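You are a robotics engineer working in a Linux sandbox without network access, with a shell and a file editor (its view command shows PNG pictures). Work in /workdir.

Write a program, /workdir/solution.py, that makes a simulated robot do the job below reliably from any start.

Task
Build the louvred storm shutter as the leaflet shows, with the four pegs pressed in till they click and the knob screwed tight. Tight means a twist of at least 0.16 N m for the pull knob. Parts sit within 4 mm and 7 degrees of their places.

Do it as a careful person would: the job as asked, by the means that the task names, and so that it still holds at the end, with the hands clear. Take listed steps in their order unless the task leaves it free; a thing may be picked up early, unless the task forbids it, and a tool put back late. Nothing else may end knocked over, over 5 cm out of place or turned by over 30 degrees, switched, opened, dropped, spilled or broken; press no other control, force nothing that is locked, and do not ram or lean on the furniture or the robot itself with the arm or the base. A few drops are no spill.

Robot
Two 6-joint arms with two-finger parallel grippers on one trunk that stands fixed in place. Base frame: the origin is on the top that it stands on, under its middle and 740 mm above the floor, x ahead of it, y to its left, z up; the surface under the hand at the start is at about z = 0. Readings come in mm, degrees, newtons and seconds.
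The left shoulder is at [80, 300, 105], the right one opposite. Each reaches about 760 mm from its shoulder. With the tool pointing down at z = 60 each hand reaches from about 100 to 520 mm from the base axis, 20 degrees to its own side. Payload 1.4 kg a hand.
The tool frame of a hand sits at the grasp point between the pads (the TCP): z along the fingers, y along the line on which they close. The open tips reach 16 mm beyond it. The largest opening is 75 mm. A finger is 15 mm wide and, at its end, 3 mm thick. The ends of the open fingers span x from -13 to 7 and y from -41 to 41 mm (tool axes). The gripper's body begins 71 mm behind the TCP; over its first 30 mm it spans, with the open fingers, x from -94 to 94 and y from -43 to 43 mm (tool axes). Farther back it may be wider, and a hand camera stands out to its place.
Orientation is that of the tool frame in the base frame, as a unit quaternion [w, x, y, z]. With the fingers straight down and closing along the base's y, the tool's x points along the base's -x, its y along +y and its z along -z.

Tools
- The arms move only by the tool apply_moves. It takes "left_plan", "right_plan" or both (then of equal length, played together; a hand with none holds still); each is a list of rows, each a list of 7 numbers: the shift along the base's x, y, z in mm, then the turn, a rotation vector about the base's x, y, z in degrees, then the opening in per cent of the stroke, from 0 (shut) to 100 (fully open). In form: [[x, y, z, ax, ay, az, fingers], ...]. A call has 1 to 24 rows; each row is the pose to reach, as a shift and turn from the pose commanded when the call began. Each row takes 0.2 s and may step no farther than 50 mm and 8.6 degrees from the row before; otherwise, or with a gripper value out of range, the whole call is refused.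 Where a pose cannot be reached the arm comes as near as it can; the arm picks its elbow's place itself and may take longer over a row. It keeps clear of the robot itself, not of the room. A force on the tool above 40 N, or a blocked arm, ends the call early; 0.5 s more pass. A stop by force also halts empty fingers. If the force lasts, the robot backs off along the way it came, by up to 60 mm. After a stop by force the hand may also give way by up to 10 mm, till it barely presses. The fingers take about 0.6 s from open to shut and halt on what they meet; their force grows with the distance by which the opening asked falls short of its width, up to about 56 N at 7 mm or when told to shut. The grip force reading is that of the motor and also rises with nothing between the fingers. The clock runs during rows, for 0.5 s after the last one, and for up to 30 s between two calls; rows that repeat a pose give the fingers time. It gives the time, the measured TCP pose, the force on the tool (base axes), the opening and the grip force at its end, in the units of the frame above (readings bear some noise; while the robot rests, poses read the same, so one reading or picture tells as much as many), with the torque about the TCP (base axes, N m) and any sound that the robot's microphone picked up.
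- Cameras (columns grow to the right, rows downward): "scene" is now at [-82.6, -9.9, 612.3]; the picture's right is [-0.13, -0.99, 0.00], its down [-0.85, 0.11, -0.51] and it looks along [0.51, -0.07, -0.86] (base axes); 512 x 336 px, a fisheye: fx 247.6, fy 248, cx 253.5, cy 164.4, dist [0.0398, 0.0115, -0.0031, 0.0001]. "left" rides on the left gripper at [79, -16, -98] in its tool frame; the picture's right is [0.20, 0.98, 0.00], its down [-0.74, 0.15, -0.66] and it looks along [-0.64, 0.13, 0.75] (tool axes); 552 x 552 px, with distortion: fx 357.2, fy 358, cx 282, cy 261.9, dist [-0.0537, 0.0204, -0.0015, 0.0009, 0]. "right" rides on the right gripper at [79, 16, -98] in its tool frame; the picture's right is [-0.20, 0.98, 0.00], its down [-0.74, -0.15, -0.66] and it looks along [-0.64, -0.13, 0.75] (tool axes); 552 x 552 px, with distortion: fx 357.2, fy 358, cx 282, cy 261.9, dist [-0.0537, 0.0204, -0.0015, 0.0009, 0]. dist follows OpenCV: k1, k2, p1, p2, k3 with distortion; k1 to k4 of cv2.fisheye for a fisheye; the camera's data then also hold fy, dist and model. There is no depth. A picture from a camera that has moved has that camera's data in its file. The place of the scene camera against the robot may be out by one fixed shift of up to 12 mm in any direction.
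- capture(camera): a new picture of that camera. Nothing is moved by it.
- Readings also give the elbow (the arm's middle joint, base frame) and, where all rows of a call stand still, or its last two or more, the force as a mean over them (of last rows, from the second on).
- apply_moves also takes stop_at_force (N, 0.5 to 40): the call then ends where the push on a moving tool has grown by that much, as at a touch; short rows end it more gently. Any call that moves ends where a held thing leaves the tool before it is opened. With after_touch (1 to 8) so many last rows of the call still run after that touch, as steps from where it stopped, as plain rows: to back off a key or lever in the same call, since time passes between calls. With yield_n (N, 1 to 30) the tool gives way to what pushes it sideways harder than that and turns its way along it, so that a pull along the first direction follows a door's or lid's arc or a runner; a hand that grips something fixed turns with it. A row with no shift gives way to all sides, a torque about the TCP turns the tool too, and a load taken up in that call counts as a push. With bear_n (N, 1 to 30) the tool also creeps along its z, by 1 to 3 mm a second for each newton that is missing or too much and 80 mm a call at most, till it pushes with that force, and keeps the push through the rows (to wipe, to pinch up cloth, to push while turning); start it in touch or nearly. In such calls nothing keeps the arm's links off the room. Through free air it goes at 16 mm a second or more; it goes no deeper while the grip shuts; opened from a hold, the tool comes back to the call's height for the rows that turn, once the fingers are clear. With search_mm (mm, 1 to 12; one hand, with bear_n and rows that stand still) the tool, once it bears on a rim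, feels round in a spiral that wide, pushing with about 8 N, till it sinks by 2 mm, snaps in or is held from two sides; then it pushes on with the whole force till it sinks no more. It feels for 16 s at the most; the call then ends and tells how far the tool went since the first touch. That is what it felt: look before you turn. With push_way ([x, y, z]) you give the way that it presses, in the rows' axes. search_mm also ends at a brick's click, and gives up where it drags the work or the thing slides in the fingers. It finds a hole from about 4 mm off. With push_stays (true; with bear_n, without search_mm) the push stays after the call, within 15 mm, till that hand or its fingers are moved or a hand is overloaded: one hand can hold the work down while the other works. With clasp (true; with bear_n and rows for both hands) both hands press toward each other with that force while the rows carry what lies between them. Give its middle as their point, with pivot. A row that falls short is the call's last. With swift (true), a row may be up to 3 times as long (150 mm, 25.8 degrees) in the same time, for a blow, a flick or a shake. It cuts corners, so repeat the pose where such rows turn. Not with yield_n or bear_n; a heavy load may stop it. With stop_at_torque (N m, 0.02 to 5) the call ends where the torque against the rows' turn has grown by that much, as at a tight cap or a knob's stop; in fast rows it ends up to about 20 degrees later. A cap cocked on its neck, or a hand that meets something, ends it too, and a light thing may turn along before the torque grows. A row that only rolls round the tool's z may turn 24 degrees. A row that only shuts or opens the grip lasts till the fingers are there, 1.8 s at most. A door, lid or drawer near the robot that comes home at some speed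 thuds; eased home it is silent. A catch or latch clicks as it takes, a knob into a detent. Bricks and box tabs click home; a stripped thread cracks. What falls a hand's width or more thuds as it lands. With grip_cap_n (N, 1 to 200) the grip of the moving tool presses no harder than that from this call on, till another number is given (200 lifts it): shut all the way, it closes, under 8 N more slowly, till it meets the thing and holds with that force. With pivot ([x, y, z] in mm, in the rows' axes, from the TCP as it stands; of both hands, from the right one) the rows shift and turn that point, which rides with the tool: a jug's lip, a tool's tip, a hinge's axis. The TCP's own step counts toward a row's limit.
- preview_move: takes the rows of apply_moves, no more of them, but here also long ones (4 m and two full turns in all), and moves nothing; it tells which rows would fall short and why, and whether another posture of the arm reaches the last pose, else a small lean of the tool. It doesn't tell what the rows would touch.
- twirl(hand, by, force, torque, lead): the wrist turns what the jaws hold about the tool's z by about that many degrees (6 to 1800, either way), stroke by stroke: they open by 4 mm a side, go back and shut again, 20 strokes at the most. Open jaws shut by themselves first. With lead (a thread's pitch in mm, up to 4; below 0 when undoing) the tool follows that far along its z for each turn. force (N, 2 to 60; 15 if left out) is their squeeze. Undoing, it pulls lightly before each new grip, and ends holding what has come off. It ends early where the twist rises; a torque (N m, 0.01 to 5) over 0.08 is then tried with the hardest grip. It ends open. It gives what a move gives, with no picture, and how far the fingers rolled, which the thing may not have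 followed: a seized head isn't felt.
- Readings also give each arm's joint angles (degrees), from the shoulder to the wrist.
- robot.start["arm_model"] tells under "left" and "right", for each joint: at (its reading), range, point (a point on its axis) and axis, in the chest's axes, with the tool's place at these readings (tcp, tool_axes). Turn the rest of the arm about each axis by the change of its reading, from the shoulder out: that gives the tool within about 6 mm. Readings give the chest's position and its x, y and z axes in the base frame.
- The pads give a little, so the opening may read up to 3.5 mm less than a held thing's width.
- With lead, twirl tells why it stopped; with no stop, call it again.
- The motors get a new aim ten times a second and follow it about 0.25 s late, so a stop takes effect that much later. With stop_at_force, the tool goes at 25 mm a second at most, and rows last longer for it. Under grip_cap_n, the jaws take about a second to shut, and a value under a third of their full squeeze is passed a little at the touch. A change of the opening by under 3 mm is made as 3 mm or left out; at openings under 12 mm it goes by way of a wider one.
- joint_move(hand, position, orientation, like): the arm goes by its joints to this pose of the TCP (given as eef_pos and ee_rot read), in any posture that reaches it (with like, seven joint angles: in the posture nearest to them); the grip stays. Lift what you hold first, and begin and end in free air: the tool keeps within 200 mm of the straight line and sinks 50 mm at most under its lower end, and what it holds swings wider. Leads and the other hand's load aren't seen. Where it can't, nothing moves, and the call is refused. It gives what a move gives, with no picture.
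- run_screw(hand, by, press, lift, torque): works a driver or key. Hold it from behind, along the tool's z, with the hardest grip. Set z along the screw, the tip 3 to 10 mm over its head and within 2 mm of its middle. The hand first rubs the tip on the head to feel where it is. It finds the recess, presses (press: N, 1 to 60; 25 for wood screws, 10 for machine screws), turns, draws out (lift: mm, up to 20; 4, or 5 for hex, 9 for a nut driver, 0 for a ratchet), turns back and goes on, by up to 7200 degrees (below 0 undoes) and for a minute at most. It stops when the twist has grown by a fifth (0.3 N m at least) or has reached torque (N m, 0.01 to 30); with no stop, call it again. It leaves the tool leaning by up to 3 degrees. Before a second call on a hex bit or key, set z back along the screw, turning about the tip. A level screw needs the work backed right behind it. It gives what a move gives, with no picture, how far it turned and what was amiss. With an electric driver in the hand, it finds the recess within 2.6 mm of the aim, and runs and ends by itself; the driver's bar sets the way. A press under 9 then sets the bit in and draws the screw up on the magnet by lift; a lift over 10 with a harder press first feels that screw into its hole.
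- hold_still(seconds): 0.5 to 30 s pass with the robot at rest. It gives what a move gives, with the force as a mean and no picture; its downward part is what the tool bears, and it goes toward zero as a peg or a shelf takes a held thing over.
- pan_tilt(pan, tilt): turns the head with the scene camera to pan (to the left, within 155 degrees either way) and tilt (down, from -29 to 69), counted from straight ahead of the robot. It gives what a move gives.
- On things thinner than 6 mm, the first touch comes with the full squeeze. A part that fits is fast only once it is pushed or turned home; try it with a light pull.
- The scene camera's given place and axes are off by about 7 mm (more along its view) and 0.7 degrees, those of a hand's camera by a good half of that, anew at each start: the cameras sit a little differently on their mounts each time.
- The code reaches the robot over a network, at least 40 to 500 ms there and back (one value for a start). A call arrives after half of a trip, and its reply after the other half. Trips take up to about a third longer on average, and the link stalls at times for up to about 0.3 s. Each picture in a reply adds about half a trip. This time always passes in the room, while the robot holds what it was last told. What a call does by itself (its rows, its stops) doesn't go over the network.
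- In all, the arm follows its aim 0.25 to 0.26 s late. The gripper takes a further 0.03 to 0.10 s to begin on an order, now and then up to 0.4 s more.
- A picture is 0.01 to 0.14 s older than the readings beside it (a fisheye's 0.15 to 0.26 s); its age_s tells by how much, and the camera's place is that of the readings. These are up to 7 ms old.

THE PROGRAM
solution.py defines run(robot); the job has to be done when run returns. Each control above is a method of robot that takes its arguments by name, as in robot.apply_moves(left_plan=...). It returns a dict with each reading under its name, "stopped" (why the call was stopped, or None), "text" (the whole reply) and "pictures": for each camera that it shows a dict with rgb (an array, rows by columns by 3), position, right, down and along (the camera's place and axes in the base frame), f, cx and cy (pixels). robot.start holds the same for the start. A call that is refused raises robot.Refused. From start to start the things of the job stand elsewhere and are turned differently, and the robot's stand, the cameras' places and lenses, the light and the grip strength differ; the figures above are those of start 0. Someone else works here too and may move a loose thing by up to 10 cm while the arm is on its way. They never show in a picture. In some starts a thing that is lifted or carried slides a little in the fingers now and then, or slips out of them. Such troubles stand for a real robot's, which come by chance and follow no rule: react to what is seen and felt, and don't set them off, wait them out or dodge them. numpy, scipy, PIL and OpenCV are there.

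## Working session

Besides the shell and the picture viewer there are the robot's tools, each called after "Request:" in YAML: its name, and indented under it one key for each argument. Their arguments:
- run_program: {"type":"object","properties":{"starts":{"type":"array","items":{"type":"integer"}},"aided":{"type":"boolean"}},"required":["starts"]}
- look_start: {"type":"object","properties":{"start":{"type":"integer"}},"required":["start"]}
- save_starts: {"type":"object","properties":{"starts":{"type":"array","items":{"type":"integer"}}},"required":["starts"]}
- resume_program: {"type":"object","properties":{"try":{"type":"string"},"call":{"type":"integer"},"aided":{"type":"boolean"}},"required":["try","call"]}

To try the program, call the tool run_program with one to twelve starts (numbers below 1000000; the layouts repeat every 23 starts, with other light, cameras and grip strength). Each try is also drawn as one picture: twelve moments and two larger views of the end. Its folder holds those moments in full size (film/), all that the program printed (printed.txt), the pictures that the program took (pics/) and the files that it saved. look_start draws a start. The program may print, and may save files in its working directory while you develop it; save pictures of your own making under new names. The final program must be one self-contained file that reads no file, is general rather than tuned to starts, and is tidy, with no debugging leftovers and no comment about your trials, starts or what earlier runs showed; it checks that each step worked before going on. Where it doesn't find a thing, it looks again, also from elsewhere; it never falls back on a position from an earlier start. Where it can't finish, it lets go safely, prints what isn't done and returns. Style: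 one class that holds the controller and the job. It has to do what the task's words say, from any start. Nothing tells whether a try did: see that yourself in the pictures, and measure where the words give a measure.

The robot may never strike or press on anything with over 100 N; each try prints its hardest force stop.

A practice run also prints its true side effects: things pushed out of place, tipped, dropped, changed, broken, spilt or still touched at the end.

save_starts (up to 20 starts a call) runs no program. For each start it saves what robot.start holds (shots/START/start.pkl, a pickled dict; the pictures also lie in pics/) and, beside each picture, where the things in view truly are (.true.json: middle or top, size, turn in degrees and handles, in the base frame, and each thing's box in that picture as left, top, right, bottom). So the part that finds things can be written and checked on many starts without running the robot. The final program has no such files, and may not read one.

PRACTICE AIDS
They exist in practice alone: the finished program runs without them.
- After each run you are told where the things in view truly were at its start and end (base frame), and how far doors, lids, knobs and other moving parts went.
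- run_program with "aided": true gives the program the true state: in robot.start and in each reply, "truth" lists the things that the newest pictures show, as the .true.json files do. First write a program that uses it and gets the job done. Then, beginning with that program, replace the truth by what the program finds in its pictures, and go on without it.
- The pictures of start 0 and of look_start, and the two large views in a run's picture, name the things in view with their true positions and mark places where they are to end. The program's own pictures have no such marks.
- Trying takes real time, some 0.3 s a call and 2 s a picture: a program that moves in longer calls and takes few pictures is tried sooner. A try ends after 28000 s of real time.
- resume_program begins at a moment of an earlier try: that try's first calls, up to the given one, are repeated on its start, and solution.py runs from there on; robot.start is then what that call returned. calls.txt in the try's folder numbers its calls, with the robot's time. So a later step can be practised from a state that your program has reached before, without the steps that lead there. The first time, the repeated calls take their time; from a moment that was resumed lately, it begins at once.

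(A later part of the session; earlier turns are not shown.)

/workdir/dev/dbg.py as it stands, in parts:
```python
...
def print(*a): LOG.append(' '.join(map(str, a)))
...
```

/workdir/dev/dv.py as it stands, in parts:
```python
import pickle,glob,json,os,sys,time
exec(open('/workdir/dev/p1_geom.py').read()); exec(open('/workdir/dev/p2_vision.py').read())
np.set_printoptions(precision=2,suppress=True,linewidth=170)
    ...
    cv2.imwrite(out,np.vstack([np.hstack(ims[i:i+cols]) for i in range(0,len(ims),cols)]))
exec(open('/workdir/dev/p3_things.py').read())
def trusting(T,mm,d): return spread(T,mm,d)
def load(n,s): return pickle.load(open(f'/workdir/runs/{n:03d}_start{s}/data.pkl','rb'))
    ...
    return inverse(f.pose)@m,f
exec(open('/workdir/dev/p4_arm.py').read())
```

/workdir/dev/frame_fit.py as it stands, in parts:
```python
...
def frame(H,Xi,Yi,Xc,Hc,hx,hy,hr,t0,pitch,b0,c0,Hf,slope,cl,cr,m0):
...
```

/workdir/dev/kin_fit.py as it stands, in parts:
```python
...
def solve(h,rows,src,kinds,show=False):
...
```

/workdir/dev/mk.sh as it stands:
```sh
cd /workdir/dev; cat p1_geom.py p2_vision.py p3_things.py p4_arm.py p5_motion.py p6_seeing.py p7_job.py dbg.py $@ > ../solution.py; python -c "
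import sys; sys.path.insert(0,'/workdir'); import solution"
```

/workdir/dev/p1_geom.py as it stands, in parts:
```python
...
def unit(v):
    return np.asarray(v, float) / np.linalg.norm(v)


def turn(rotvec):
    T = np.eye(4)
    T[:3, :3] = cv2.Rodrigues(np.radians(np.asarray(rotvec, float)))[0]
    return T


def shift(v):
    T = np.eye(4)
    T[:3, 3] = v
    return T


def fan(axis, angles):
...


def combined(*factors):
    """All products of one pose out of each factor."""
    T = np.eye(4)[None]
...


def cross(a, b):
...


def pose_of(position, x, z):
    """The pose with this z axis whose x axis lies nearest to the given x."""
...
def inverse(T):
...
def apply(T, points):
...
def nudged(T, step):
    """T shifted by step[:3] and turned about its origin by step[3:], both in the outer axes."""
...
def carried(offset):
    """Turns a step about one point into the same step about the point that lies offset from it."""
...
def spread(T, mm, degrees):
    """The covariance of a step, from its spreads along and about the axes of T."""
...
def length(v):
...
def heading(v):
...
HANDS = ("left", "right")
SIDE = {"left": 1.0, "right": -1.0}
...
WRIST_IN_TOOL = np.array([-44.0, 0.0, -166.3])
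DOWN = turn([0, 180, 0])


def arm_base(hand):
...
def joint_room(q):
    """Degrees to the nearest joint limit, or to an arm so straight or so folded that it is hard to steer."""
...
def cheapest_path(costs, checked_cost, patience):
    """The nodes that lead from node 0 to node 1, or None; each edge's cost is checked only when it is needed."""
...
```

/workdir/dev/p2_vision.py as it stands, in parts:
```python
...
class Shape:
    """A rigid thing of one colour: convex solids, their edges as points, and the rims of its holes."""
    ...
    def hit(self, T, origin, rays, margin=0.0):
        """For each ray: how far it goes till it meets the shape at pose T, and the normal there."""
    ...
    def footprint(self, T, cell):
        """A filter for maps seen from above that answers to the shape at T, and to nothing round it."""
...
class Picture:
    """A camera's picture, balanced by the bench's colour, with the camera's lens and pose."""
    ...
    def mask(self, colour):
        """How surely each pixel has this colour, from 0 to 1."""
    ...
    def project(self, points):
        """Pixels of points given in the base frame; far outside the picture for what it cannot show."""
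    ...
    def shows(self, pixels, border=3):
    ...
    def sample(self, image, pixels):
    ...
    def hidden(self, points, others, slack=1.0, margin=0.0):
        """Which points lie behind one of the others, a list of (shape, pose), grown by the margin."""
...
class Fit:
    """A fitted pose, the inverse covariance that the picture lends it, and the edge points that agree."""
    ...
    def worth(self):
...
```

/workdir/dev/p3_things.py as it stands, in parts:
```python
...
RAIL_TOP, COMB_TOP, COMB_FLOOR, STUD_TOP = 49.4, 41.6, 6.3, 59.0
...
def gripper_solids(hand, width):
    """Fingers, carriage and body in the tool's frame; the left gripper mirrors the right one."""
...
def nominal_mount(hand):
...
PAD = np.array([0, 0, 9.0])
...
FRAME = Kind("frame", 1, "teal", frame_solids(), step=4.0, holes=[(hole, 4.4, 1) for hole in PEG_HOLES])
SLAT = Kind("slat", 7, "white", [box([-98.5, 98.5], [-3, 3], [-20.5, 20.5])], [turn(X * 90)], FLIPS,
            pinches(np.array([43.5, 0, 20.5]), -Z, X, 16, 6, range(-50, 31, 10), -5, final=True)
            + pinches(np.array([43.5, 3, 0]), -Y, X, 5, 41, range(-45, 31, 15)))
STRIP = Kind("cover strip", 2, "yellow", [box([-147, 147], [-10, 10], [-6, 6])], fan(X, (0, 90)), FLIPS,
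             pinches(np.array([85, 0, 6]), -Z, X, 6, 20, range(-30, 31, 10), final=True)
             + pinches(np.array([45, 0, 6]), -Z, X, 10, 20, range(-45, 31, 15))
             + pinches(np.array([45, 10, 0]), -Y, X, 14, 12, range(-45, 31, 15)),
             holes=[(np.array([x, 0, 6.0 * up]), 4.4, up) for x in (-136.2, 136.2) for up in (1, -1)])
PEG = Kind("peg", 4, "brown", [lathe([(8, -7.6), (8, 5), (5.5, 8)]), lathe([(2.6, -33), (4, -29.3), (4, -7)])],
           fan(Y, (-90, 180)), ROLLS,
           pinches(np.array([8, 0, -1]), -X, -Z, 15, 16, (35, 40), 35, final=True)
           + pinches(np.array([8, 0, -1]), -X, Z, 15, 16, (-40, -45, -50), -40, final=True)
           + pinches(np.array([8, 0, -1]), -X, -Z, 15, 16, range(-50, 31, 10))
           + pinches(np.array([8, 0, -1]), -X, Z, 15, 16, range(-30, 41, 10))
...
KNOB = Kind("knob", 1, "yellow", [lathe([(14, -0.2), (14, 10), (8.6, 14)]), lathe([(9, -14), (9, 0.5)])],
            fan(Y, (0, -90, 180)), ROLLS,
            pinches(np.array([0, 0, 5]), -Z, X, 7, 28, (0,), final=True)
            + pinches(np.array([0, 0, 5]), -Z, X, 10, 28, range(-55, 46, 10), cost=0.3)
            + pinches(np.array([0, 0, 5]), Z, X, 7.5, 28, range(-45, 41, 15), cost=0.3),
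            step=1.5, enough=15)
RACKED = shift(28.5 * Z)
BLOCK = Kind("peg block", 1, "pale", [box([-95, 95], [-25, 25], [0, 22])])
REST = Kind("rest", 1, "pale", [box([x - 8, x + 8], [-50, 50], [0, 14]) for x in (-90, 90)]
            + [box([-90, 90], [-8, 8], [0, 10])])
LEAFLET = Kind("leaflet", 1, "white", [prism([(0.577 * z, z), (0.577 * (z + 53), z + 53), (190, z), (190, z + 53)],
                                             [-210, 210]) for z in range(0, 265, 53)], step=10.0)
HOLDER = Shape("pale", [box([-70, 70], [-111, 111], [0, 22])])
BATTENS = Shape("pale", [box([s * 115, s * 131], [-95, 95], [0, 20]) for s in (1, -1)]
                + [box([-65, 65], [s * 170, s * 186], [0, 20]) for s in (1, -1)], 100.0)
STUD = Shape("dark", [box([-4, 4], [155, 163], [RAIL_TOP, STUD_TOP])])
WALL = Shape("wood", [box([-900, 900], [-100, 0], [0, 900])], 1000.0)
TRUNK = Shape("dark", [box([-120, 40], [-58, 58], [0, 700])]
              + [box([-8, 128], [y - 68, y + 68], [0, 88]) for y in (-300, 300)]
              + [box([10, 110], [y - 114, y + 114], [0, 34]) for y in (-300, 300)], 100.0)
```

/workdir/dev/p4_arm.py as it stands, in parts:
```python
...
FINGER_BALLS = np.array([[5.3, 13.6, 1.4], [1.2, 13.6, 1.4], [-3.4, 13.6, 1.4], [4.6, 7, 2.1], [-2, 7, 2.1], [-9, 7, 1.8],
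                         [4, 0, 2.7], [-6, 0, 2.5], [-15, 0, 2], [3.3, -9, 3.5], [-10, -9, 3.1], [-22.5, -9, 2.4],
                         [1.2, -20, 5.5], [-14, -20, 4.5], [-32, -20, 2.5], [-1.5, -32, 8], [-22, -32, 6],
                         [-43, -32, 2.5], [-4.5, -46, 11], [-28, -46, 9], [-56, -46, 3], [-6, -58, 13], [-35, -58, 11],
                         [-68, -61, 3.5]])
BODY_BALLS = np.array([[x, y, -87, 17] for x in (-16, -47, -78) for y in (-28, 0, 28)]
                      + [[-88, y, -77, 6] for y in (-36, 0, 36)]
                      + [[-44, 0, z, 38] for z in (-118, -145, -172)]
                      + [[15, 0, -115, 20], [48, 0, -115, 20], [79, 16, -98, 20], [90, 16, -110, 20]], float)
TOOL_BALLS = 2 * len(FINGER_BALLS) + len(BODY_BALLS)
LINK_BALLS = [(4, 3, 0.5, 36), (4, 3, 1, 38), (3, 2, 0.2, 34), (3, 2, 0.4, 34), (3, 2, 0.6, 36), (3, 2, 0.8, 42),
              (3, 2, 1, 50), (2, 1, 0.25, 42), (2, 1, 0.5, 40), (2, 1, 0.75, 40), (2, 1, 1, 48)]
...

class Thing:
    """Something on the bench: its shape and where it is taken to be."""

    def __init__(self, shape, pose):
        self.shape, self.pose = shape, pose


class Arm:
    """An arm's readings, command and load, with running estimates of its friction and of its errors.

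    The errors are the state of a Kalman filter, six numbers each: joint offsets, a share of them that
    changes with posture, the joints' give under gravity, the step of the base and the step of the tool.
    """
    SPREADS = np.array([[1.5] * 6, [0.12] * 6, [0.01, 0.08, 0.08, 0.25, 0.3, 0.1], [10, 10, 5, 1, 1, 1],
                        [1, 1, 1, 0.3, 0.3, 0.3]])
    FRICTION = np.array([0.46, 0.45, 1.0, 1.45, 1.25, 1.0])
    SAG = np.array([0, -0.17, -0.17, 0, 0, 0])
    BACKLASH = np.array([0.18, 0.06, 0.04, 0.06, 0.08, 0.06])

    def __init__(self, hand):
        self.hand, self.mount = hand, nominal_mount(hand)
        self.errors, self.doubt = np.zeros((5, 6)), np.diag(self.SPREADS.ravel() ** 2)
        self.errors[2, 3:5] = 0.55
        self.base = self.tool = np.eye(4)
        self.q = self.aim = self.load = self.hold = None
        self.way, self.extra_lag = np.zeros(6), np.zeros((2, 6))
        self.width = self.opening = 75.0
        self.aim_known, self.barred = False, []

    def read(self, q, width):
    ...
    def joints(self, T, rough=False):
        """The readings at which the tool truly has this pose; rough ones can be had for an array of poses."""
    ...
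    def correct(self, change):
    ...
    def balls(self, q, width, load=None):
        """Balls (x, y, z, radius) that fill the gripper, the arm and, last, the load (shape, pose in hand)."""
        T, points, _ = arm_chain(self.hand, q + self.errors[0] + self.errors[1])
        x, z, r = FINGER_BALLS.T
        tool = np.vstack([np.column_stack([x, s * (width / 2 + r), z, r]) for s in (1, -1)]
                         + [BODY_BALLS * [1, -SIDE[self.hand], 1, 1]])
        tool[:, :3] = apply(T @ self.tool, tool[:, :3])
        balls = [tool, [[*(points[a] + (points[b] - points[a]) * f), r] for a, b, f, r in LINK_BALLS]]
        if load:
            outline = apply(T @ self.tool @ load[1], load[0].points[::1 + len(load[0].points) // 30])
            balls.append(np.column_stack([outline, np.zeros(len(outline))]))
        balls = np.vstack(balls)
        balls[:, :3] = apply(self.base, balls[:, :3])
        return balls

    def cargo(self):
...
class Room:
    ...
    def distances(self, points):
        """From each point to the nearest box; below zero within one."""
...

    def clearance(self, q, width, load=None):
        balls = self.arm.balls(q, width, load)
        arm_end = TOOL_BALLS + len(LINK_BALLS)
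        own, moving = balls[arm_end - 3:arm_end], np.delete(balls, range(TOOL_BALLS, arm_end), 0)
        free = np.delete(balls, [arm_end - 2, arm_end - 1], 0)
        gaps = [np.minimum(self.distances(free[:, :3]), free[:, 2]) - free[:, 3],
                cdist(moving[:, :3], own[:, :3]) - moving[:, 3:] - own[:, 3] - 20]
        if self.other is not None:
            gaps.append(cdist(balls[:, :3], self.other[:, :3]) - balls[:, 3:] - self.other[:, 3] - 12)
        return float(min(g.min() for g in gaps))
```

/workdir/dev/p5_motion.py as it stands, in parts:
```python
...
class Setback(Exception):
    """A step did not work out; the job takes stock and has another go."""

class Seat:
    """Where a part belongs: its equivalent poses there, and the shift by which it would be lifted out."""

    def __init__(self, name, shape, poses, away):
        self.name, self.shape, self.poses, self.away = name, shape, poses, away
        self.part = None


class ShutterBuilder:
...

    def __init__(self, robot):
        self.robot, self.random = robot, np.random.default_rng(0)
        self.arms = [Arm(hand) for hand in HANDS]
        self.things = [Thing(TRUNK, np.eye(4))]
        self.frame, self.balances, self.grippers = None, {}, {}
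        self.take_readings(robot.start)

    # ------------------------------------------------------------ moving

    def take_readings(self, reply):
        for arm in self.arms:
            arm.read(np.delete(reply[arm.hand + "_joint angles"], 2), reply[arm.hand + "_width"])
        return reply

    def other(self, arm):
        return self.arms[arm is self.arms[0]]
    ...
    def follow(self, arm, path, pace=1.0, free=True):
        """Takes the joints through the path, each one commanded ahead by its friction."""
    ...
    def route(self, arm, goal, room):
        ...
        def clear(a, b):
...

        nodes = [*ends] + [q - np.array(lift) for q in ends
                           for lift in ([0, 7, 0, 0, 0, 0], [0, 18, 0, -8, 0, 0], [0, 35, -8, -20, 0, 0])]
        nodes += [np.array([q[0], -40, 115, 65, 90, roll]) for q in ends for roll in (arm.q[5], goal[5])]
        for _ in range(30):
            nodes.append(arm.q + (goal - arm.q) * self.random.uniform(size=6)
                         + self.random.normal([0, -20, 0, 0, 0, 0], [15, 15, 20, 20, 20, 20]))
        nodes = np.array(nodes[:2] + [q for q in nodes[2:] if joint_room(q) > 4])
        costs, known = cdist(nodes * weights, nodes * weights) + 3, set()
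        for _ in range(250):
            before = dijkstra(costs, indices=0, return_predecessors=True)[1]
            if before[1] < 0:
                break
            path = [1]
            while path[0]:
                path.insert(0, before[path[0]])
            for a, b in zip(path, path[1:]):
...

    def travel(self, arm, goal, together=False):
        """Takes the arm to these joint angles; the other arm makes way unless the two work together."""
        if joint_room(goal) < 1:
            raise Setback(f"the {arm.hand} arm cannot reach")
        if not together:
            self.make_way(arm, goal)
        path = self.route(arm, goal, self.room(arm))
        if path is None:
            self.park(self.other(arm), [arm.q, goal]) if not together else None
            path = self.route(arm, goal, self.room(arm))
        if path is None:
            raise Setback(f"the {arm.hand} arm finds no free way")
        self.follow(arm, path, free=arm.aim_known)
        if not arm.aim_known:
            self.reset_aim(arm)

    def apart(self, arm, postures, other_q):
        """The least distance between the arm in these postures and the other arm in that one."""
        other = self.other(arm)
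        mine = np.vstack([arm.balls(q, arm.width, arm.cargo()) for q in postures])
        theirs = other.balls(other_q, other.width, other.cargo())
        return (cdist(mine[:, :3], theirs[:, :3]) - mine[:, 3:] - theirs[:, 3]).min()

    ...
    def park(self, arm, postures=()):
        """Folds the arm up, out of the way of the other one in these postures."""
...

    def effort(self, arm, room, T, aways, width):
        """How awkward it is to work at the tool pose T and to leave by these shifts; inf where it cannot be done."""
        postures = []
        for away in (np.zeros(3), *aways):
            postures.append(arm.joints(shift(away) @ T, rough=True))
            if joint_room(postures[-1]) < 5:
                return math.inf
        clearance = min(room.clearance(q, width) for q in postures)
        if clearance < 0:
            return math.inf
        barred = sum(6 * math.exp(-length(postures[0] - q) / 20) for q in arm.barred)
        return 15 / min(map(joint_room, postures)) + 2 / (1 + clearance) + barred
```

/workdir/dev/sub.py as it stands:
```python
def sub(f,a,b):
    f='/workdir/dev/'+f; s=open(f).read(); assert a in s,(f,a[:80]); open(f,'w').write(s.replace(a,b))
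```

```bash
cd /workdir/dev; python - <<'E'
from sub import sub
# ---- p4
sub('p4_arm.py','''class Thing:
    """Something on the bench: its shape and where it is taken to be."""

    def __init__(self, shape, pose):
        self.shape, self.pose = shape, pose
''','''def tool_balls(hand, width, T):
    """Balls (x, y, z, radius) that fill the gripper at the pose T."""
    x, z, r = FINGER_BALLS.T
    balls = np.vstack([np.column_stack([x, s * (width / 2 + r), z, r]) for s in (1, -1)]
                      + [BODY_BALLS * [1, -SIDE[hand], 1, 1]])
    balls[:, :3] = apply(T, balls[:, :3])
    return balls


def between(balls, others):
    """The least gap between two sets of balls."""
    return float((cdist(balls[:, :3], others[:, :3]) - balls[:, 3:] - others[:, 3]).min())


class Thing:
    """Something on the bench: its shape, where it is taken to be, and whether a hand's camera saw it there."""

    def __init__(self, shape, pose):
        self.shape, self.pose, self.sure = shape, pose, False

    def lowest(self):
        return apply(self.pose, self.shape.corners)[:, 2].min()

    def doubt(self, mm):
        """The covariance of its pose if its points may be off by about so much, but not off the bench."""
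        squares = self.shape.corners ** 2
        levers = np.sqrt((squares.sum(1)[:, None] - squares).max(0))
        doubt = spread(self.pose, mm, np.degrees(0.6 * mm / levers))
        if self.lowest() < 1.5 and self.shape.round:
            doubt[2, 2] = 0.1
        return doubt
''')
sub('p4_arm.py','''        x, z, r = FINGER_BALLS.T
        tool = np.vstack([np.column_stack([x, s * (width / 2 + r), z, r]) for s in (1, -1)]
                         + [BODY_BALLS * [1, -SIDE[self.hand], 1, 1]])
        tool[:, :3] = apply(T @ self.tool, tool[:, :3])
        balls = [tool, [[*(points[a] + (points[b] - points[a]) * f), r] for a, b, f, r in LINK_BALLS]]''','''        balls = [tool_balls(self.hand, width, T @ self.tool),
                 [[*(points[a] + (points[b] - points[a]) * f), r] for a, b, f, r in LINK_BALLS]]''')
sub('p4_arm.py','''        self.q = self.aim = self.load = self.hold = None''','''        self.q = self.aim = self.load = self.hold = self.grasp = None''')
sub('p4_arm.py','''    def clearance(self, q, width, load=None):
        balls''','''    def clearance(self, q, width, load=None):
        """The least gap round the arm at these joint angles; the fingertips may brush the bench."""
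        balls''')
sub('p4_arm.py','''        gaps = [np.minimum(self.distances(free[:, :3]), free[:, 2]) - free[:, 3],
                cdist(moving[:, :3], own[:, :3]) - moving[:, 3:] - own[:, 3] - 20]
        if self.other is not None:
            gaps.append(cdist(balls[:, :3], self.other[:, :3]) - balls[:, 3:] - self.other[:, 3] - 12)
        return float(min(g.min() for g in gaps))''','''        heights, fingers = free[:, 2] - free[:, 3], 2 * len(FINGER_BALLS)
        gap = min((self.distances(free[:, :3]) - free[:, 3]).min(), 4 * (heights[:fingers].min() + 2),
                  heights[fingers:].min(), between(moving, own) - 20)
        return gap if self.other is None else min(gap, between(balls, self.other) - 12)''')
sub('p4_arm.py','''    BACKLASH =''','''    STIFFNESS = np.array([80.0, 80.0, 80.0, 10.0, 10.0, 10.0])
    BACKLASH =''')

# ---- p5
s=open('p5_motion.py').read()
i=s.index('class Seat:'); j=s.index('    # ------------------------------------------------------------ moving')
s=s[:i]+'''class Place:
    """Where a part is taken or let go: its equivalent poses there, and the shift that lifts it away."""

    def __init__(self, kind, pose, away=60 * Z):
        if kind.round and abs(pose[2, 2]) < 0.9:
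            pose = pose_of(pose[:3, 3], Z, pose[:3, 2])
        self.kind, self.pose, self.poses, self.away = kind, pose, pose @ kind.turns, away


class Seat(Place):
    """Where a part belongs (home); it is let go so many millimetres short of that."""

    def __init__(self, name, kind, home, up, short, lift):
        super().__init__(kind, shift(up * short) @ home, up * lift)
        self.name, self.home, self.up, self.part = name, home, up, None


class ShutterBuilder:
    """Finds the parts, moves the arms and builds the shutter."""

    def __init__(self, robot):
        self.robot, self.random = robot, np.random.default_rng(0)
        self.arms = [Arm(hand) for hand in HANDS]
        self.things, self.seats = [Thing(TRUNK, np.eye(4))], []
        self.frame, self.bench, self.last_seen = None, np.ones(MAP.shape[:2], bool), {}
        self.balances, self.grippers, self.sounds = {}, {}, []
        self.take_readings(robot.start)

'''+s[j:]
i=s.index('        costs, known = cdist(nodes'); j=s.index('    def travel(')
s=s[:i]+'''        costs = cdist(nodes * weights, nodes * weights) + 3
        path = cheapest_path(costs, lambda a, b: costs[a, b] if clear(nodes[a], nodes[b]) else math.inf, 300)
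        return path and nodes[path[1:]].tolist() and nodes[path[1:]]

'''.replace('return path and nodes[path[1:]].tolist() and nodes[path[1:]]','return None if path is None else nodes[path[1:]]')+s[j:]
s=s.replace('''        theirs = other.balls(other_q, other.width, other.cargo())
        return (cdist(mine[:, :3], theirs[:, :3]) - mine[:, 3:] - theirs[:, 3]).min()''','''        return between(mine, other.balls(other_q, other.width, other.cargo()))''')
s=s.replace('''        if path is None:
            self.park(self.other(arm), [arm.q, goal]) if not together else None
            path''','''        if path is None and not together:
            self.park(self.other(arm), [arm.q, goal])
            path''')
i=s.index('    def effort(')
s=s[:i]+'''    def ease(self, arm, tools):
        """For an array of tool poses: how awkward they are by the joints' limits and the bench alone; inf if barred."""
        q = arm.joints(tools, rough=True)
        body = BODY_BALLS * [1, -SIDE[arm.hand], 1, 1]
        height = (tools[..., 2, :3] @ body[:, :3].T + tools[..., 2, 3:] - body[:, 3]).min(-1)
        slack = np.where((height > 0) & (tools[..., 2, 2] < 0), joint_room(q), 0)
        return np.where(slack > 4, 15 / np.maximum(slack, 1) + (q[..., 5] / 150) ** 2, np.inf)

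    def effort(self, arm, room, T, aways, width):
        """How awkward it is to work at the tool pose T and to leave by these shifts; inf where it cannot be done."""
        tools = np.array([shift(away) @ T for away in (np.zeros(3), *aways)])
        awkward = self.ease(arm, tools).max()
        if awkward == math.inf:
            return math.inf
        postures = arm.joints(tools, rough=True)
        clearance = min(room.clearance(q, width) for q in postures)
        if clearance < -2:
            return math.inf
        barred = sum(6 * math.exp(-length(postures[0] - q) / 20) for q in arm.barred)
        return awkward + (2 / (1 + clearance) if clearance > 0 else 2 - 3 * clearance) + barred
'''
open('p5_motion.py','w').write(s)
sub('p3_things.py','''RACKED = shift(28.5 * Z)''','''PARTS, RACKED = (SLAT, STRIP, PEG, KNOB), shift(28.5 * Z)''')
open('p3_things.py','a').write('''
CELL = 2.0
MAP = np.stack(np.meshgrid(np.arange(-80, 780, CELL), np.arange(-1100, 1100, CELL), 0, indexing="ij"), -1)[:, :, 0]
''')
E
cat > p6_seeing.py <<'E'

    # ------------------------------------------------------------ measuring with the hands' cameras

    def gripper(self, arm):
        key = arm.hand, round(arm.width)
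        if key not in self.grippers:
            self.grippers[key] = Shape("dark", gripper_solids(*key), 2.0)
        return self.grippers[key]

    def photograph(self, arm):
        data = self.robot.capture(camera=arm.hand)["pictures"][arm.hand]
        picture = Picture(data, arm.pose() @ arm.mount, self.balances.get(arm.hand))
        self.balances[arm.hand] = picture.balance
        return picture

    def find_mount(self, arm, picture):
        """Places the camera on its gripper by the fingers' outline, the camera's place being the better known."""
        mount = picture.pose = nominal_mount(arm.hand)
        lever = carried(-mount[:3, 3])
        doubt = lever @ spread(mount, 4, 0.3) @ lever.T
        starts = np.vstack([np.zeros(3), 6 * np.eye(3), -6 * np.eye(3)])
        fits = [picture.fit(self.gripper(arm), np.eye(4), doubt, reach=30, start=shift(s)) for s in starts]
        best = max(fits, key=lambda fit: fit.count)
        best = picture.fit(self.gripper(arm), np.eye(4), doubt, reach=6, start=best.pose)
        arm.mount = inverse(best.pose) @ mount
        picture.pose = arm.pose() @ arm.mount
        return best.count > 80

    def screens(self, picture, thing):
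        """The shapes and poses of whatever may hide a part of the thing."""
        eye, near = picture.pose[:3, 3], []
        sight = unit(thing.pose[:3, 3] - eye)
        for each in self.things:
            to = each.pose[:3, 3] - eye
            if (each is not thing and each.shape not in (TRUNK, WALL, HOLDER, REST)
                    and length(cross(to, sight)) < each.shape.radius + thing.shape.radius):
                near.append((each.shape, each.pose))
        return near + [(self.gripper(arm), arm.pose()) for arm in self.arms]

    def best_fit(self, picture, thing, doubt, tries=16):
        """Fits the thing from its pose and, while that is poor, from others that the doubt allows."""
        others, scale = self.screens(picture, thing), [1, 1, 1] + [thing.shape.radius / 80] * 3
        mm = math.sqrt(np.linalg.eigvalsh(doubt * np.outer(scale, scale))[-1])
        pixels = mm * picture.K[0, 0] / length(thing.pose[:3, 3] - picture.pose[:3, 3])
        reach = min(max(2.5 * pixels, 7.0), 30.0)
        fit = picture.fit(thing.shape, thing.pose, doubt, others, reach)
        for _ in range(min(int(pixels / 1.5), tries)):
            if fit.share > 0.8 and fit.count > thing.shape.enough:
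                break
            start = nudged(thing.pose, self.random.multivariate_normal(np.zeros(6), doubt))
            fit = max(fit, picture.fit(thing.shape, thing.pose, doubt, others, reach, start), key=Fit.worth)
        return fit

    def measure(self, arm, picture, thing, doubt, share=0.55):
        """Fits the thing in a hand's picture, and divides the correction between it and the arm's errors.

        doubt is the covariance of the thing's own pose. Gives the fit, or None if the thing is not there.
        """
        slopes = arm.slopes(thing.pose[:3, 3]) * (thing is not arm.load)
        total = slopes @ arm.doubt @ slopes.T + doubt
        fit = self.best_fit(picture, thing, total)
        if fit.share < share or fit.count < thing.shape.enough:
            return None
        seen = inverse(picture.pose) @ fit.pose
        for _ in range(2):
            pull = np.linalg.solve(total, gap(thing.pose, picture.pose @ seen))
            if thing is not self.frame:
                thing.pose, thing.sure = nudged(thing.pose, doubt @ pull), True
            for each in self.arms:
                if each.load is thing:
                    each.hold = inverse(each.pose()) @ thing.pose
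            arm.correct(-arm.doubt @ slopes.T @ pull)
            picture.pose = arm.pose() @ arm.mount
        gain = fit.evidence @ np.linalg.inv(np.eye(6) + total @ fit.evidence)
        arm.doubt -= arm.doubt @ slopes.T @ gain @ slopes @ arm.doubt
        arm.doubt = (arm.doubt + arm.doubt.T) / 2
        return fit

    def see_frame(self, arm, picture):
        return self.measure(arm, picture, self.frame, spread(self.frame.pose, 0.15, 0.04))

    def see_load(self, arm, picture):
        """Measures how the load sits in the fingers, between whose pads it can slide and turn."""
        T = arm.pose()
        lever = carried(arm.load.pose[:3, 3] - apply(T, PAD))
        for loose in (1, 4):
            doubt = lever @ spread(T, [2 * loose, 0.3, 2 * loose], [0.6, 2 * loose, 0.4]) @ lever.T
            if self.measure(arm, picture, arm.load, doubt):
                return
        raise Setback(f"the {arm.hand} camera does not make out the {arm.load.shape.name} in the hand")

    def viewpoint(self, arm, point, distance, avoid=()):
        """Joint angles from which the hand's camera has a free view of the point, or None."""
        camera = [shift(-Z * distance * far) @ turn(Y * 20) @ shift(-arm.mount[:3, 3]) for far in (1.0, 1.3, 1.7)]
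        tools = combined(shift(point), fan(Z, range(0, 360, 30)), fan(Y, (-5, -20, -35, -50, -65)), DOWN,
                         fan(Z, range(0, 360, 45)), camera)
        postures, sights = arm.joints(tools, rough=True), point - (tools @ arm.mount)[:, :3, 3]
        far = np.linalg.norm(sights, axis=1)
        costs = 4 * far / distance + 4 * sights[:, 2] / far + np.linalg.norm(postures - arm.q, axis=1) / 100
        for used in avoid:
            costs += 3 * np.exp(-np.linalg.norm(postures - used, axis=1) / 50)
        usable, room = np.flatnonzero(joint_room(postures) > 8), self.room(arm, alone=True)
        big = [thing for thing in self.things if thing.shape in (LEAFLET, TRUNK, FRAME)]
        for n in usable[np.argsort(costs[usable])][:200]:
            if (all(thing.shape.hit(thing.pose, point - sights[n], sights[n:n + 1] / far[n])[0][0] > far[n] - 3
                    for thing in big) and room.clearance(postures[n], arm.width, arm.cargo()) > 35):
                return postures[n]
        return None

    def calibrate(self, arm):
        """Learns the camera's mount and the arm's errors from several views of the frame."""
        used, good, mounted = [], 0, False
        for distance in (300, 230, 260, 200, 330, 280, 240):
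            goal = self.viewpoint(arm, self.frame.pose[:3, 3] + RAIL_TOP * Z, distance, used)
            if goal is None:
                continue
            used.append(goal)
            self.travel(arm, goal)
            picture = self.photograph(arm)
            mounted = mounted or self.find_mount(arm, picture)
            good += mounted and self.see_frame(arm, picture) is not None
            if good == 3:
                return
        raise Setback(f"the {arm.hand} camera does not make out the frame")

    # ------------------------------------------------------------ finding things

    def all_of(self, kind):
        return [thing for thing in self.things if thing.shape is kind]

    def loose(self, kind):
        """The known parts of a kind that are neither in their seats nor in a hand."""
        taken = [seat.part for seat in self.seats] + [arm.load for arm in self.arms]
        return [part for part in self.all_of(kind) if part not in taken]

    def forget(self, part):
        self.things.remove(part)
        self.last_seen[part.shape] = part.pose[:3, 3]

    def plan_view(self, pictures, colour, level):
        """A map of how surely the cells at this height show the colour where no known thing accounts for it."""
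        cells = MAP + level * Z
        view, best = np.full(MAP.shape[:2], 0.25, np.float32), np.ones(MAP.shape[:2])
        arms = np.vstack([arm.balls(arm.q, arm.width)[TOOL_BALLS:] for arm in self.arms])
        known = [thing for thing in self.things if thing.shape not in (WALL, HOLDER)]
        for picture in pictures:
            eye, pixels = picture.pose[:3, 3], picture.project(cells)
            off = np.abs(2 * pixels / (picture.size - 1) - 1).max(-1)
            use = (off < best) & self.bench & (np.linalg.norm(cells - eye, axis=2) < 3 * (eye[2] - level))
            best[use], view[use] = off[use], picture.sample(picture.mask(colour), pixels)[use]
            use &= (view > 0.2) & (colour != "wood")
            points, balls = cells[use], arms[:, :3] - eye
            ahead = (points - eye) @ balls.T / np.linalg.norm(points - eye, axis=1)[:, None]
            covered = ((ahead > 0) & ((balls ** 2).sum(1) - ahead ** 2 < (arms[:, 3] + 6) ** 2)).any(1)
            covered |= picture.hidden(points, [(thing.shape, thing.pose) for thing in known
                                               if thing.shape.colour == colour], -200, 4)
            covered |= picture.hidden(points, [(thing.shape, thing.pose) for thing in known
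                                               if thing.shape in (LEAFLET, TRUNK)], 0, 12)
            view[use] *= ~covered
        return view

    def matches(self, view, kind, rest):
        """For each cell of the map: how well the kind's outline fits there at best, and at which heading."""
        scores, headings = np.zeros_like(view), np.zeros_like(view)
        x, y, wide, high = cv2.boundingRect(cv2.erode((view > 0.4).astype(np.uint8), np.ones((2, 2))))
        border = int(kind.radius / CELL / 2) + 10
        window = np.s_[max(y - border, 0):y + high + border, max(x - border, 0):x + wide + border]
        for yaw in np.arange(-90, 270 if kind is PEG else 90, max(2.5, 400 / kind.radius)) if wide else ():
            score = cv2.filter2D(view[window], -1, kind.footprint(turn(Z * yaw) @ rest, CELL))
            headings[window][score > scores[window]] = yaw
            scores[window] = np.maximum(scores[window], score)
        return scores, headings

    def make_out(self, arm, picture, kind, place, rests):
        """The thing that the picture shows at a place on the map, lying on the bench or on something; or None."""
        eye, trials = picture.pose[:3, 3], []
        rise = (eye - place[:3, 3]) / (eye[2] - place[2, 3])
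        yaws = range(0, 360, 60) if kind is KNOB else [0]
        for lift, yaw, rest in itertools.product((0, 14, RAIL_TOP), yaws, rests):
            thing = Thing(kind, shift(rise * (rest[2, 3] + lift - place[2, 3]) - rest[:3, 3])
                          @ shift(place[:3, 3]) @ turn(Z * (yaw + heading(place[:3, 0]))) @ rest)
            doubt = thing.doubt(4 if kind.round else 7)
            doubt[:3, :3] += np.outer(rise, rise) * (8 if lift else 0) ** 2
            fit = self.best_fit(picture, thing, doubt + np.diag([1, 1, 2, 0, 0, 0]), 3)
            trials.append((fit.worth() * (0.9 if lift else 1), len(trials), thing, doubt, fit))
            if fit.share > 0.8 and fit.count > kind.enough:
                break
        thing, doubt, fit = max(trials)[2:]
        if fit.share < 0.55 or fit.count < kind.enough:
            return None
        if arm is None:
            return Thing(kind, fit.pose)
        return thing if self.measure(arm, picture, thing, doubt) else None

    def spot(self, pictures, kind, arm=None, racked=False):
        """Adds the missing things of a kind that the pictures show: the arm's, or else the scene camera's."""
        if len(self.all_of(kind)) == kind.count:
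            return
        rests = [RACKED] if racked else kind.rests
        level = rests[0][2, 3] + (0 if kind.round else apply(rests[0], kind.corners)[:, 2].max() - rests[0][2, 3])
        scores, headings = self.matches(self.plan_view(pictures, kind.colour, level), kind, rests[0])
        for _ in range(kind.count + 4):
            cell = np.unravel_index(scores.argmax(), scores.shape)
            if scores[cell] < 0.22 or len(self.all_of(kind)) == kind.count:
                return
            place = shift(MAP[cell] + level * Z) @ turn(Z * headings[cell])
            thing = Thing(kind, shift(-level * Z) @ place @ rests[0])
            thing.score = scores[cell]
            corners = apply(inverse(place) @ thing.pose, kind.corners)
            local = apply(inverse(place), MAP)[..., :2]
            if arm is not None and kind in PARTS or kind in (FRAME, STRIP):
                picture = min(pictures, key=lambda each: length(each.project(place[:3, 3]) - each.size / 2))
                thing = self.make_out(arm, picture, kind, place, rests)
            if thing is None:
                scores[np.linalg.norm(local, axis=2) < 4 + kind.radius / 6] = 0
            else:
                scores[((local > corners.min(0)[:2] - 8) & (local < corners.max(0)[:2] + 8)).all(2)] = 0
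                self.things.append(thing)

    def overview(self):
        """Pictures of the whole bench from the scene camera, with the arms raised out of its way."""
        for arm in self.arms:
            if self.frame is None:
                self.follow(arm, [arm.q - [0, 20 * (arm.q[1] > 0), 0, 0, 0, 0], RAISED])
            else:
                self.travel(arm, RAISED)
        pictures = []
        for pan in (0, 45, -45):
            self.robot.pan_tilt(pan=pan, tilt=55)
            self.robot.hold_still(seconds=0.5)
            data = self.robot.capture(camera="scene")["pictures"]["scene"]
            pose = pose_of(data["position"], data["right"], data["along"])
            pictures.append(Picture(data, pose, self.balances.get("scene")))
            self.balances["scene"] = pictures[0].balance
        return pictures

    def find_room(self, pictures):
        """Finds the bench's ends, with the wall at the right one, and the leaflet that stands at its back."""
        wood = self.plan_view(pictures, "wood", 0)[(MAP[:, 0, 0] > 150) & (MAP[:, 0, 0] < 600)].mean(0)
        right, left = MAP[0, np.convolve(wood > 0.6, np.ones(9), "same") > 4, 1][[0, -1]]
        self.bench = (MAP[..., 1] > right + 10) & (MAP[..., 1] < left - 10)
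        self.things.append(Thing(WALL, shift(right * Y)))
        white = (self.plan_view(pictures, "white", 0) > 0.5) & (MAP[..., 0] > 380)
        white = cv2.morphologyEx(white.astype(np.uint8), cv2.MORPH_OPEN, np.ones((5, 5)))
        outlines = [cv2.convexHull(each) for each in cv2.findContours(white, cv2.RETR_EXTERNAL, cv2.CHAIN_APPROX_NONE)[0]]
        if outlines:
            columns, rows = cv2.approxPolyDP(max(outlines, key=cv2.contourArea), 5, True)[:, 0].T
            corners = MAP[rows, columns]
            a, b = max(zip(corners, np.roll(corners, -1, 0)), key=lambda ends: ends[1][1] - ends[0][1])
            if length(b - a) > 250:
                self.things.append(Thing(LEAFLET, pose_of((a + b) / 2, a - b, Z)))

    def survey(self):
        """Finds the room, the frame and whatever else the scene camera shows."""
        pictures = self.overview()
        if self.frame is None:
            self.things, self.bench = self.things[:1], np.ones_like(self.bench)
            self.find_room(pictures)
            self.spot(pictures, FRAME)
            if not self.all_of(FRAME):
                raise Setback("the frame is not to be seen")
            self.frame = self.all_of(FRAME)[0]
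            self.frame.pose = pose_of(self.frame.pose[:3, 3] * [1, 1, 0], self.frame.pose[:3, 0], Z)
            self.things += [Thing(BATTENS, self.frame.pose), Thing(STUD, self.frame.pose)]
        self.spot(pictures, SLAT, racked=True)
        for kind in (STRIP, PEG, KNOB, BLOCK, REST):
            self.spot(pictures, kind)
        slats = self.all_of(SLAT)
        if slats and not self.all_of(HOLDER):
            middle = np.mean([slat.pose[:3, 3] for slat in slats], 0) * [1, 1, 0]
            self.things.append(Thing(HOLDER, pose_of(middle, slats[0].pose[:3, 0], Z)))

    def look_at(self, point, distance, target=None):
        """Looks at a point with a free hand's camera, and brings the things round it up to date."""
        arms = sorted((arm for arm in self.arms if not arm.load), key=lambda arm: length(point - arm_base(arm.hand)))
        for arm in arms:
            goal = self.viewpoint(arm, point, distance, arm.views[-2:])
            if goal is not None:
                break
        else:
            return False
        self.travel(arm, goal)
        arm.views.append(goal)
        picture = self.photograph(arm)
        self.see_frame(arm, picture)
        for thing in [thing for kind in (*PARTS, BLOCK) for thing in self.loose(kind)]:
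            middle = thing.pose[None, :3, 3]
            plain = (picture.shows(picture.project(middle), 50)[0] and length(middle - point) < 220
                     and not picture.hidden(middle + 5 * Z, self.screens(picture, thing), 12, 3)[0])
            if plain or thing is target:
                vague = thing.shape.round and not thing.sure
                if vague or not self.measure(arm, picture, thing, thing.doubt(3 if thing.sure else 6)):
                    if thing.shape.round or thing is target:
                        self.forget(thing)
        self.spot([picture], SLAT, arm, racked=True)
        for kind in PARTS:
            self.spot([picture], kind, arm)
        return True

    def seek(self, kind):
        """Looks for a missing part: where one was last, then from above, then close up all over the bench."""
        known = len(self.loose(kind))
        points = [point + 10 * Z for point in MAP[60:380:95, 50::100][self.bench[60:380:95, 50::100]]]
        near = self.last_seen.get(kind, self.frame.pose[:3, 3] + 150 * X) * [1, 1, 0] + 10 * Z
        for point in [near, None, near + RAIL_TOP * Z, *sorted(points, key=lambda point: length(point - near))]:
            if point is None:
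                self.survey()
            else:
                self.look_at(point, 280)
            if len(self.loose(kind)) > known:
                return
        raise Setback(f"a {kind.name} is nowhere to be seen")
E
python - <<'E'
from sub import sub
sub('p4_arm.py','self.aim_known, self.barred = False, []','self.aim_known, self.barred, self.views = False, [], []')
sub('p1_geom.py','DOWN = turn([0, 180, 0])','DOWN = turn([0, 180, 0])\nRAISED = np.array([0, -26, 74, 14, 90, 0.0])')
E
cat > off.py <<'E'
# offline harness: loads the dev parts
import pickle,glob,json,os,sys,time
for f in ('p1_geom','p2_vision','p3_things','p4_arm'): pass
exec(''.join(open(f'/workdir/dev/{f}.py').read() for f in ('p1_geom','p2_vision','p3_things','p4_arm','p5_motion','p6_seeing','p7_job') if f!='p7_job' or os.path.exists('/workdir/dev/p7_new')))
np.set_printoptions(precision=2,suppress=True,linewidth=170)
class FakeRobot:
    Refused=KeyError
    def __init__(s,q): s.start={h+'_joint angles':np.insert(q,2,0) for h in HANDS}; s.start.update({h+'_width':75. for h in HANDS}); s.start['text']=''
def grid(ims,cols,out='/workdir/v/a.png'):
    ims=list(ims)
    H=max(i.shape[0] for i in ims);W=max(i.shape[1] for i in ims)
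    ims=[cv2.copyMakeBorder(i,0,H-i.shape[0],0,W-i.shape[1],0) for i in ims]
    while len(ims)%cols: ims.append(ims[0]*0)
    cv2.imwrite(out,np.vstack([np.hstack(ims[i:i+cols]) for i in range(0,len(ims),cols)]))
def mapimage(b,pics,k=.6):
    best=np.ones(MAP.shape[:2]); im=np.zeros(MAP.shape,np.float32)
    for p in pics:
        px=p.project(MAP+12*Z); off=np.abs(2*px/(p.size-1)-1).max(-1); u=off<best; best[u]=off[u]; im[u]=p.sample(p.rgb,px)[u]
    im=np.clip(im[...,::-1]*1.3,0,255).astype(np.uint8)
    for t in b.things:
        if t.shape in (TRUNK,FRAME): continue
        for so in t.shape.solids[:1 if t.shape is LEAFLET else 9]:
            P=(apply(t.pose,so)[:,1::-1]-MAP[0,0,1::-1])/CELL
            cv2.polylines(im,[cv2.convexHull((P*8).astype(np.int32))],True,(0,255,0) if t.shape is not PEG else (255,255,0),1,cv2.LINE_AA,3)
    c=int((b.frame.pose[1,3]+1100)/2); im=im[:,max(c-390,0):c+300]
    return cv2.resize(im[::-1,::-1],None,fx=k,fy=k,interpolation=cv2.INTER_AREA)
E
cat > t14.py <<'E'
from off import *
ims=[]
for f in sorted(glob.glob('/workdir/runs/*/survey.pkl'),key=lambda f:int(f.split('start')[1].split('/')[0])%23):
    s=int(f.split('start')[1].split('/')[0])
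    if len(sys.argv)>1 and str(s%23) not in sys.argv[1:]: continue
    out,qs=pickle.load(open(f,'rb')); b=ShutterBuilder(FakeRobot(qs[0]))
    ds=sorted((d for d,_ in out),key=lambda d:abs(d['along'][1])); pics=[]
    for d in ds: pics.append(Picture(d,pose_of(d['position'],d['right'],d['along']),pics[0].balance if pics else None))
    b.overview=lambda:pics; t0=time.time(); b.survey()
    tr=[t for _,x in out for t in x]; line=f'{s%23:2d} {time.time()-t0:.0f}s wall{b.all_of(WALL)[0].pose[1,3]-b.frame.pose[1,3]:.0f} F{b.frame.pose[:2,3].round()} L{len(b.all_of(LEAFLET))}'
    for k,n in ((SLAT,'louvre slat'),(STRIP,'cover strip'),(PEG,'shutter peg'),(KNOB,'pull knob'),(BLOCK,'peg block'),(REST,'bead rest')):
        C=np.array([t['centre'] for t in tr if t['name']==n]+[[999,999,0]]); o=[]
        for t in b.all_of(k):
            c=apply(t.pose,[0,0,-12.5*(k is PEG)]); e=np.linalg.norm(C[:,:2]-c[:2],axis=1).min(); o.append(f"{e:.0f}"+(f"/{t.score:.2f}"[:1]+f"{t.score:.2f}"[1:] if hasattr(t,'score') else ''))
        if k is SLAT: o=[str(len(o)),o[0],o[-1]] if o else []
        line+=f' {k.name[-4:]}:'+','.join(o)
    print(line,flush=True); ims.append(mapimage(b,pics))
    pickle.dump([(getattr(t.shape,'name',None) or {TRUNK:'trunk',WALL:'wall',HOLDER:'holder',BATTENS:'battens',STUD:'stud'}[t.shape],t.pose) for t in b.things]+[('bench',b.bench)],open(f'/workdir/dev/lay{s%23}.pkl','wb'))
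grid(ims[:12],3)
E
python t14.py 2>&1 | tail -30
```

```text
 0 12s wall-700 F[299. -56.] L1 slat:7,214/.54,263/.50 trip:21,19 peg:21/.77,30/.65,29/.61,29/.50 knob:25/.61 lock:1602/.84 rest:
 2 13s wall-703 F[ 313. -265.] L1 slat:7,13/.87,11/.67 trip:5,39 peg:5/.65,11/.49,24/.40,9/.39 knob:7/.68 lock:1787/.83 rest:
 3 11s wall-740 F[ 318. -272.] L1 slat:7,10/.81,17/.67 trip:9,31 peg:13/.78,14/.63,15/.55,15/.42 knob:22/.62 lock:1806/.80 rest:1654/.30
 4 13s wall-715 F[ 319. -267.] L1 slat:7,25/.86,13/.72 trip:12,11 peg:16/.56,6/.47,4/.40,3/.37 knob:6/.61 lock:1790/.82 rest:
 5 13s wall-696 F[ 316. -258.] L1 slat:7,322/.76,285/.56 trip:18,3 peg:16/.72,21/.42,564/.34,160/.32 knob:31/.59 lock:1775/.82 rest:
 6 12s wall-728 F[ 318. -278.] L1 slat:7,524/.80,522/.68 trip:13,8 peg:15/.59,17/.58,31/.33,2/.29 knob:13/.65 lock:1804/.83 rest:1679/.56
 7 13s wall-725 F[ 310. -159.] L1 slat:7,19/.71,4/.53 trip:22,8 peg:8/.56,5/.54,6/.52,6/.40 knob:7/.65 lock:1702/.86 rest:
10 13s wall-733 F[311. 239.] L1 slat:7,287/.53,1114/.45 trip:3,5 peg:5/.81,4/.79,6/.40,14/.35 knob:10/.63 lock:1347/.87 rest:1231/.59
12 11s wall-723 F[323.  39.] L1 slat:7,5/.68,249/.51 trip:11,12 peg:1/.68,5/.66,4/.58,4/.40 knob:1/.67 lock:1519/.88 rest:
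14 12s wall-723 F[ 320. -261.] L1 slat:7,1/.88,277/.65 trip:9,23 peg:8/.48,8/.44,6/.43,11/.32 knob:12/.60 lock:1788/.84 rest:1678/.33
15 11s wall-716 F[ 276. -202.] L1 slat:7,13/.66,239/.49 trip:13,8 peg:13/.73,7/.65,16/.53,24/.48 knob:14/.63 lock:1750/.83 rest:1627/.29
16 10s wall-721 F[318. 103.] L1 slat:7,277/.57,9/.44 trip:12,15 peg:13/.71,7/.64,14/.59,9/.49 knob:9/.69 lock:1463/.86 rest:
17 12s wall-719 F[ 317. -171.] L1 slat:7,12/.83,30/.60 trip:23,23 peg:6/.78,9/.66,17/.59,20/.34 knob:9/.69 lock:1705/.85 rest:1595/.24
20 9s wall-707 F[303.  45.] L1 slat:7,22/.79,224/.50 trip:9,7 peg:19/.67,26/.57,30/.51,22/.31 knob:24/.76 lock:1513/.86 rest:
22 10s wall-720 F[306. -56.] L1 slat:7,9/.89,9/.82 trip:23,8 peg:2/.50,8/.47,6/.47,14/.33 knob:6/.69 lock:1597/.86 rest:1475/.30
```

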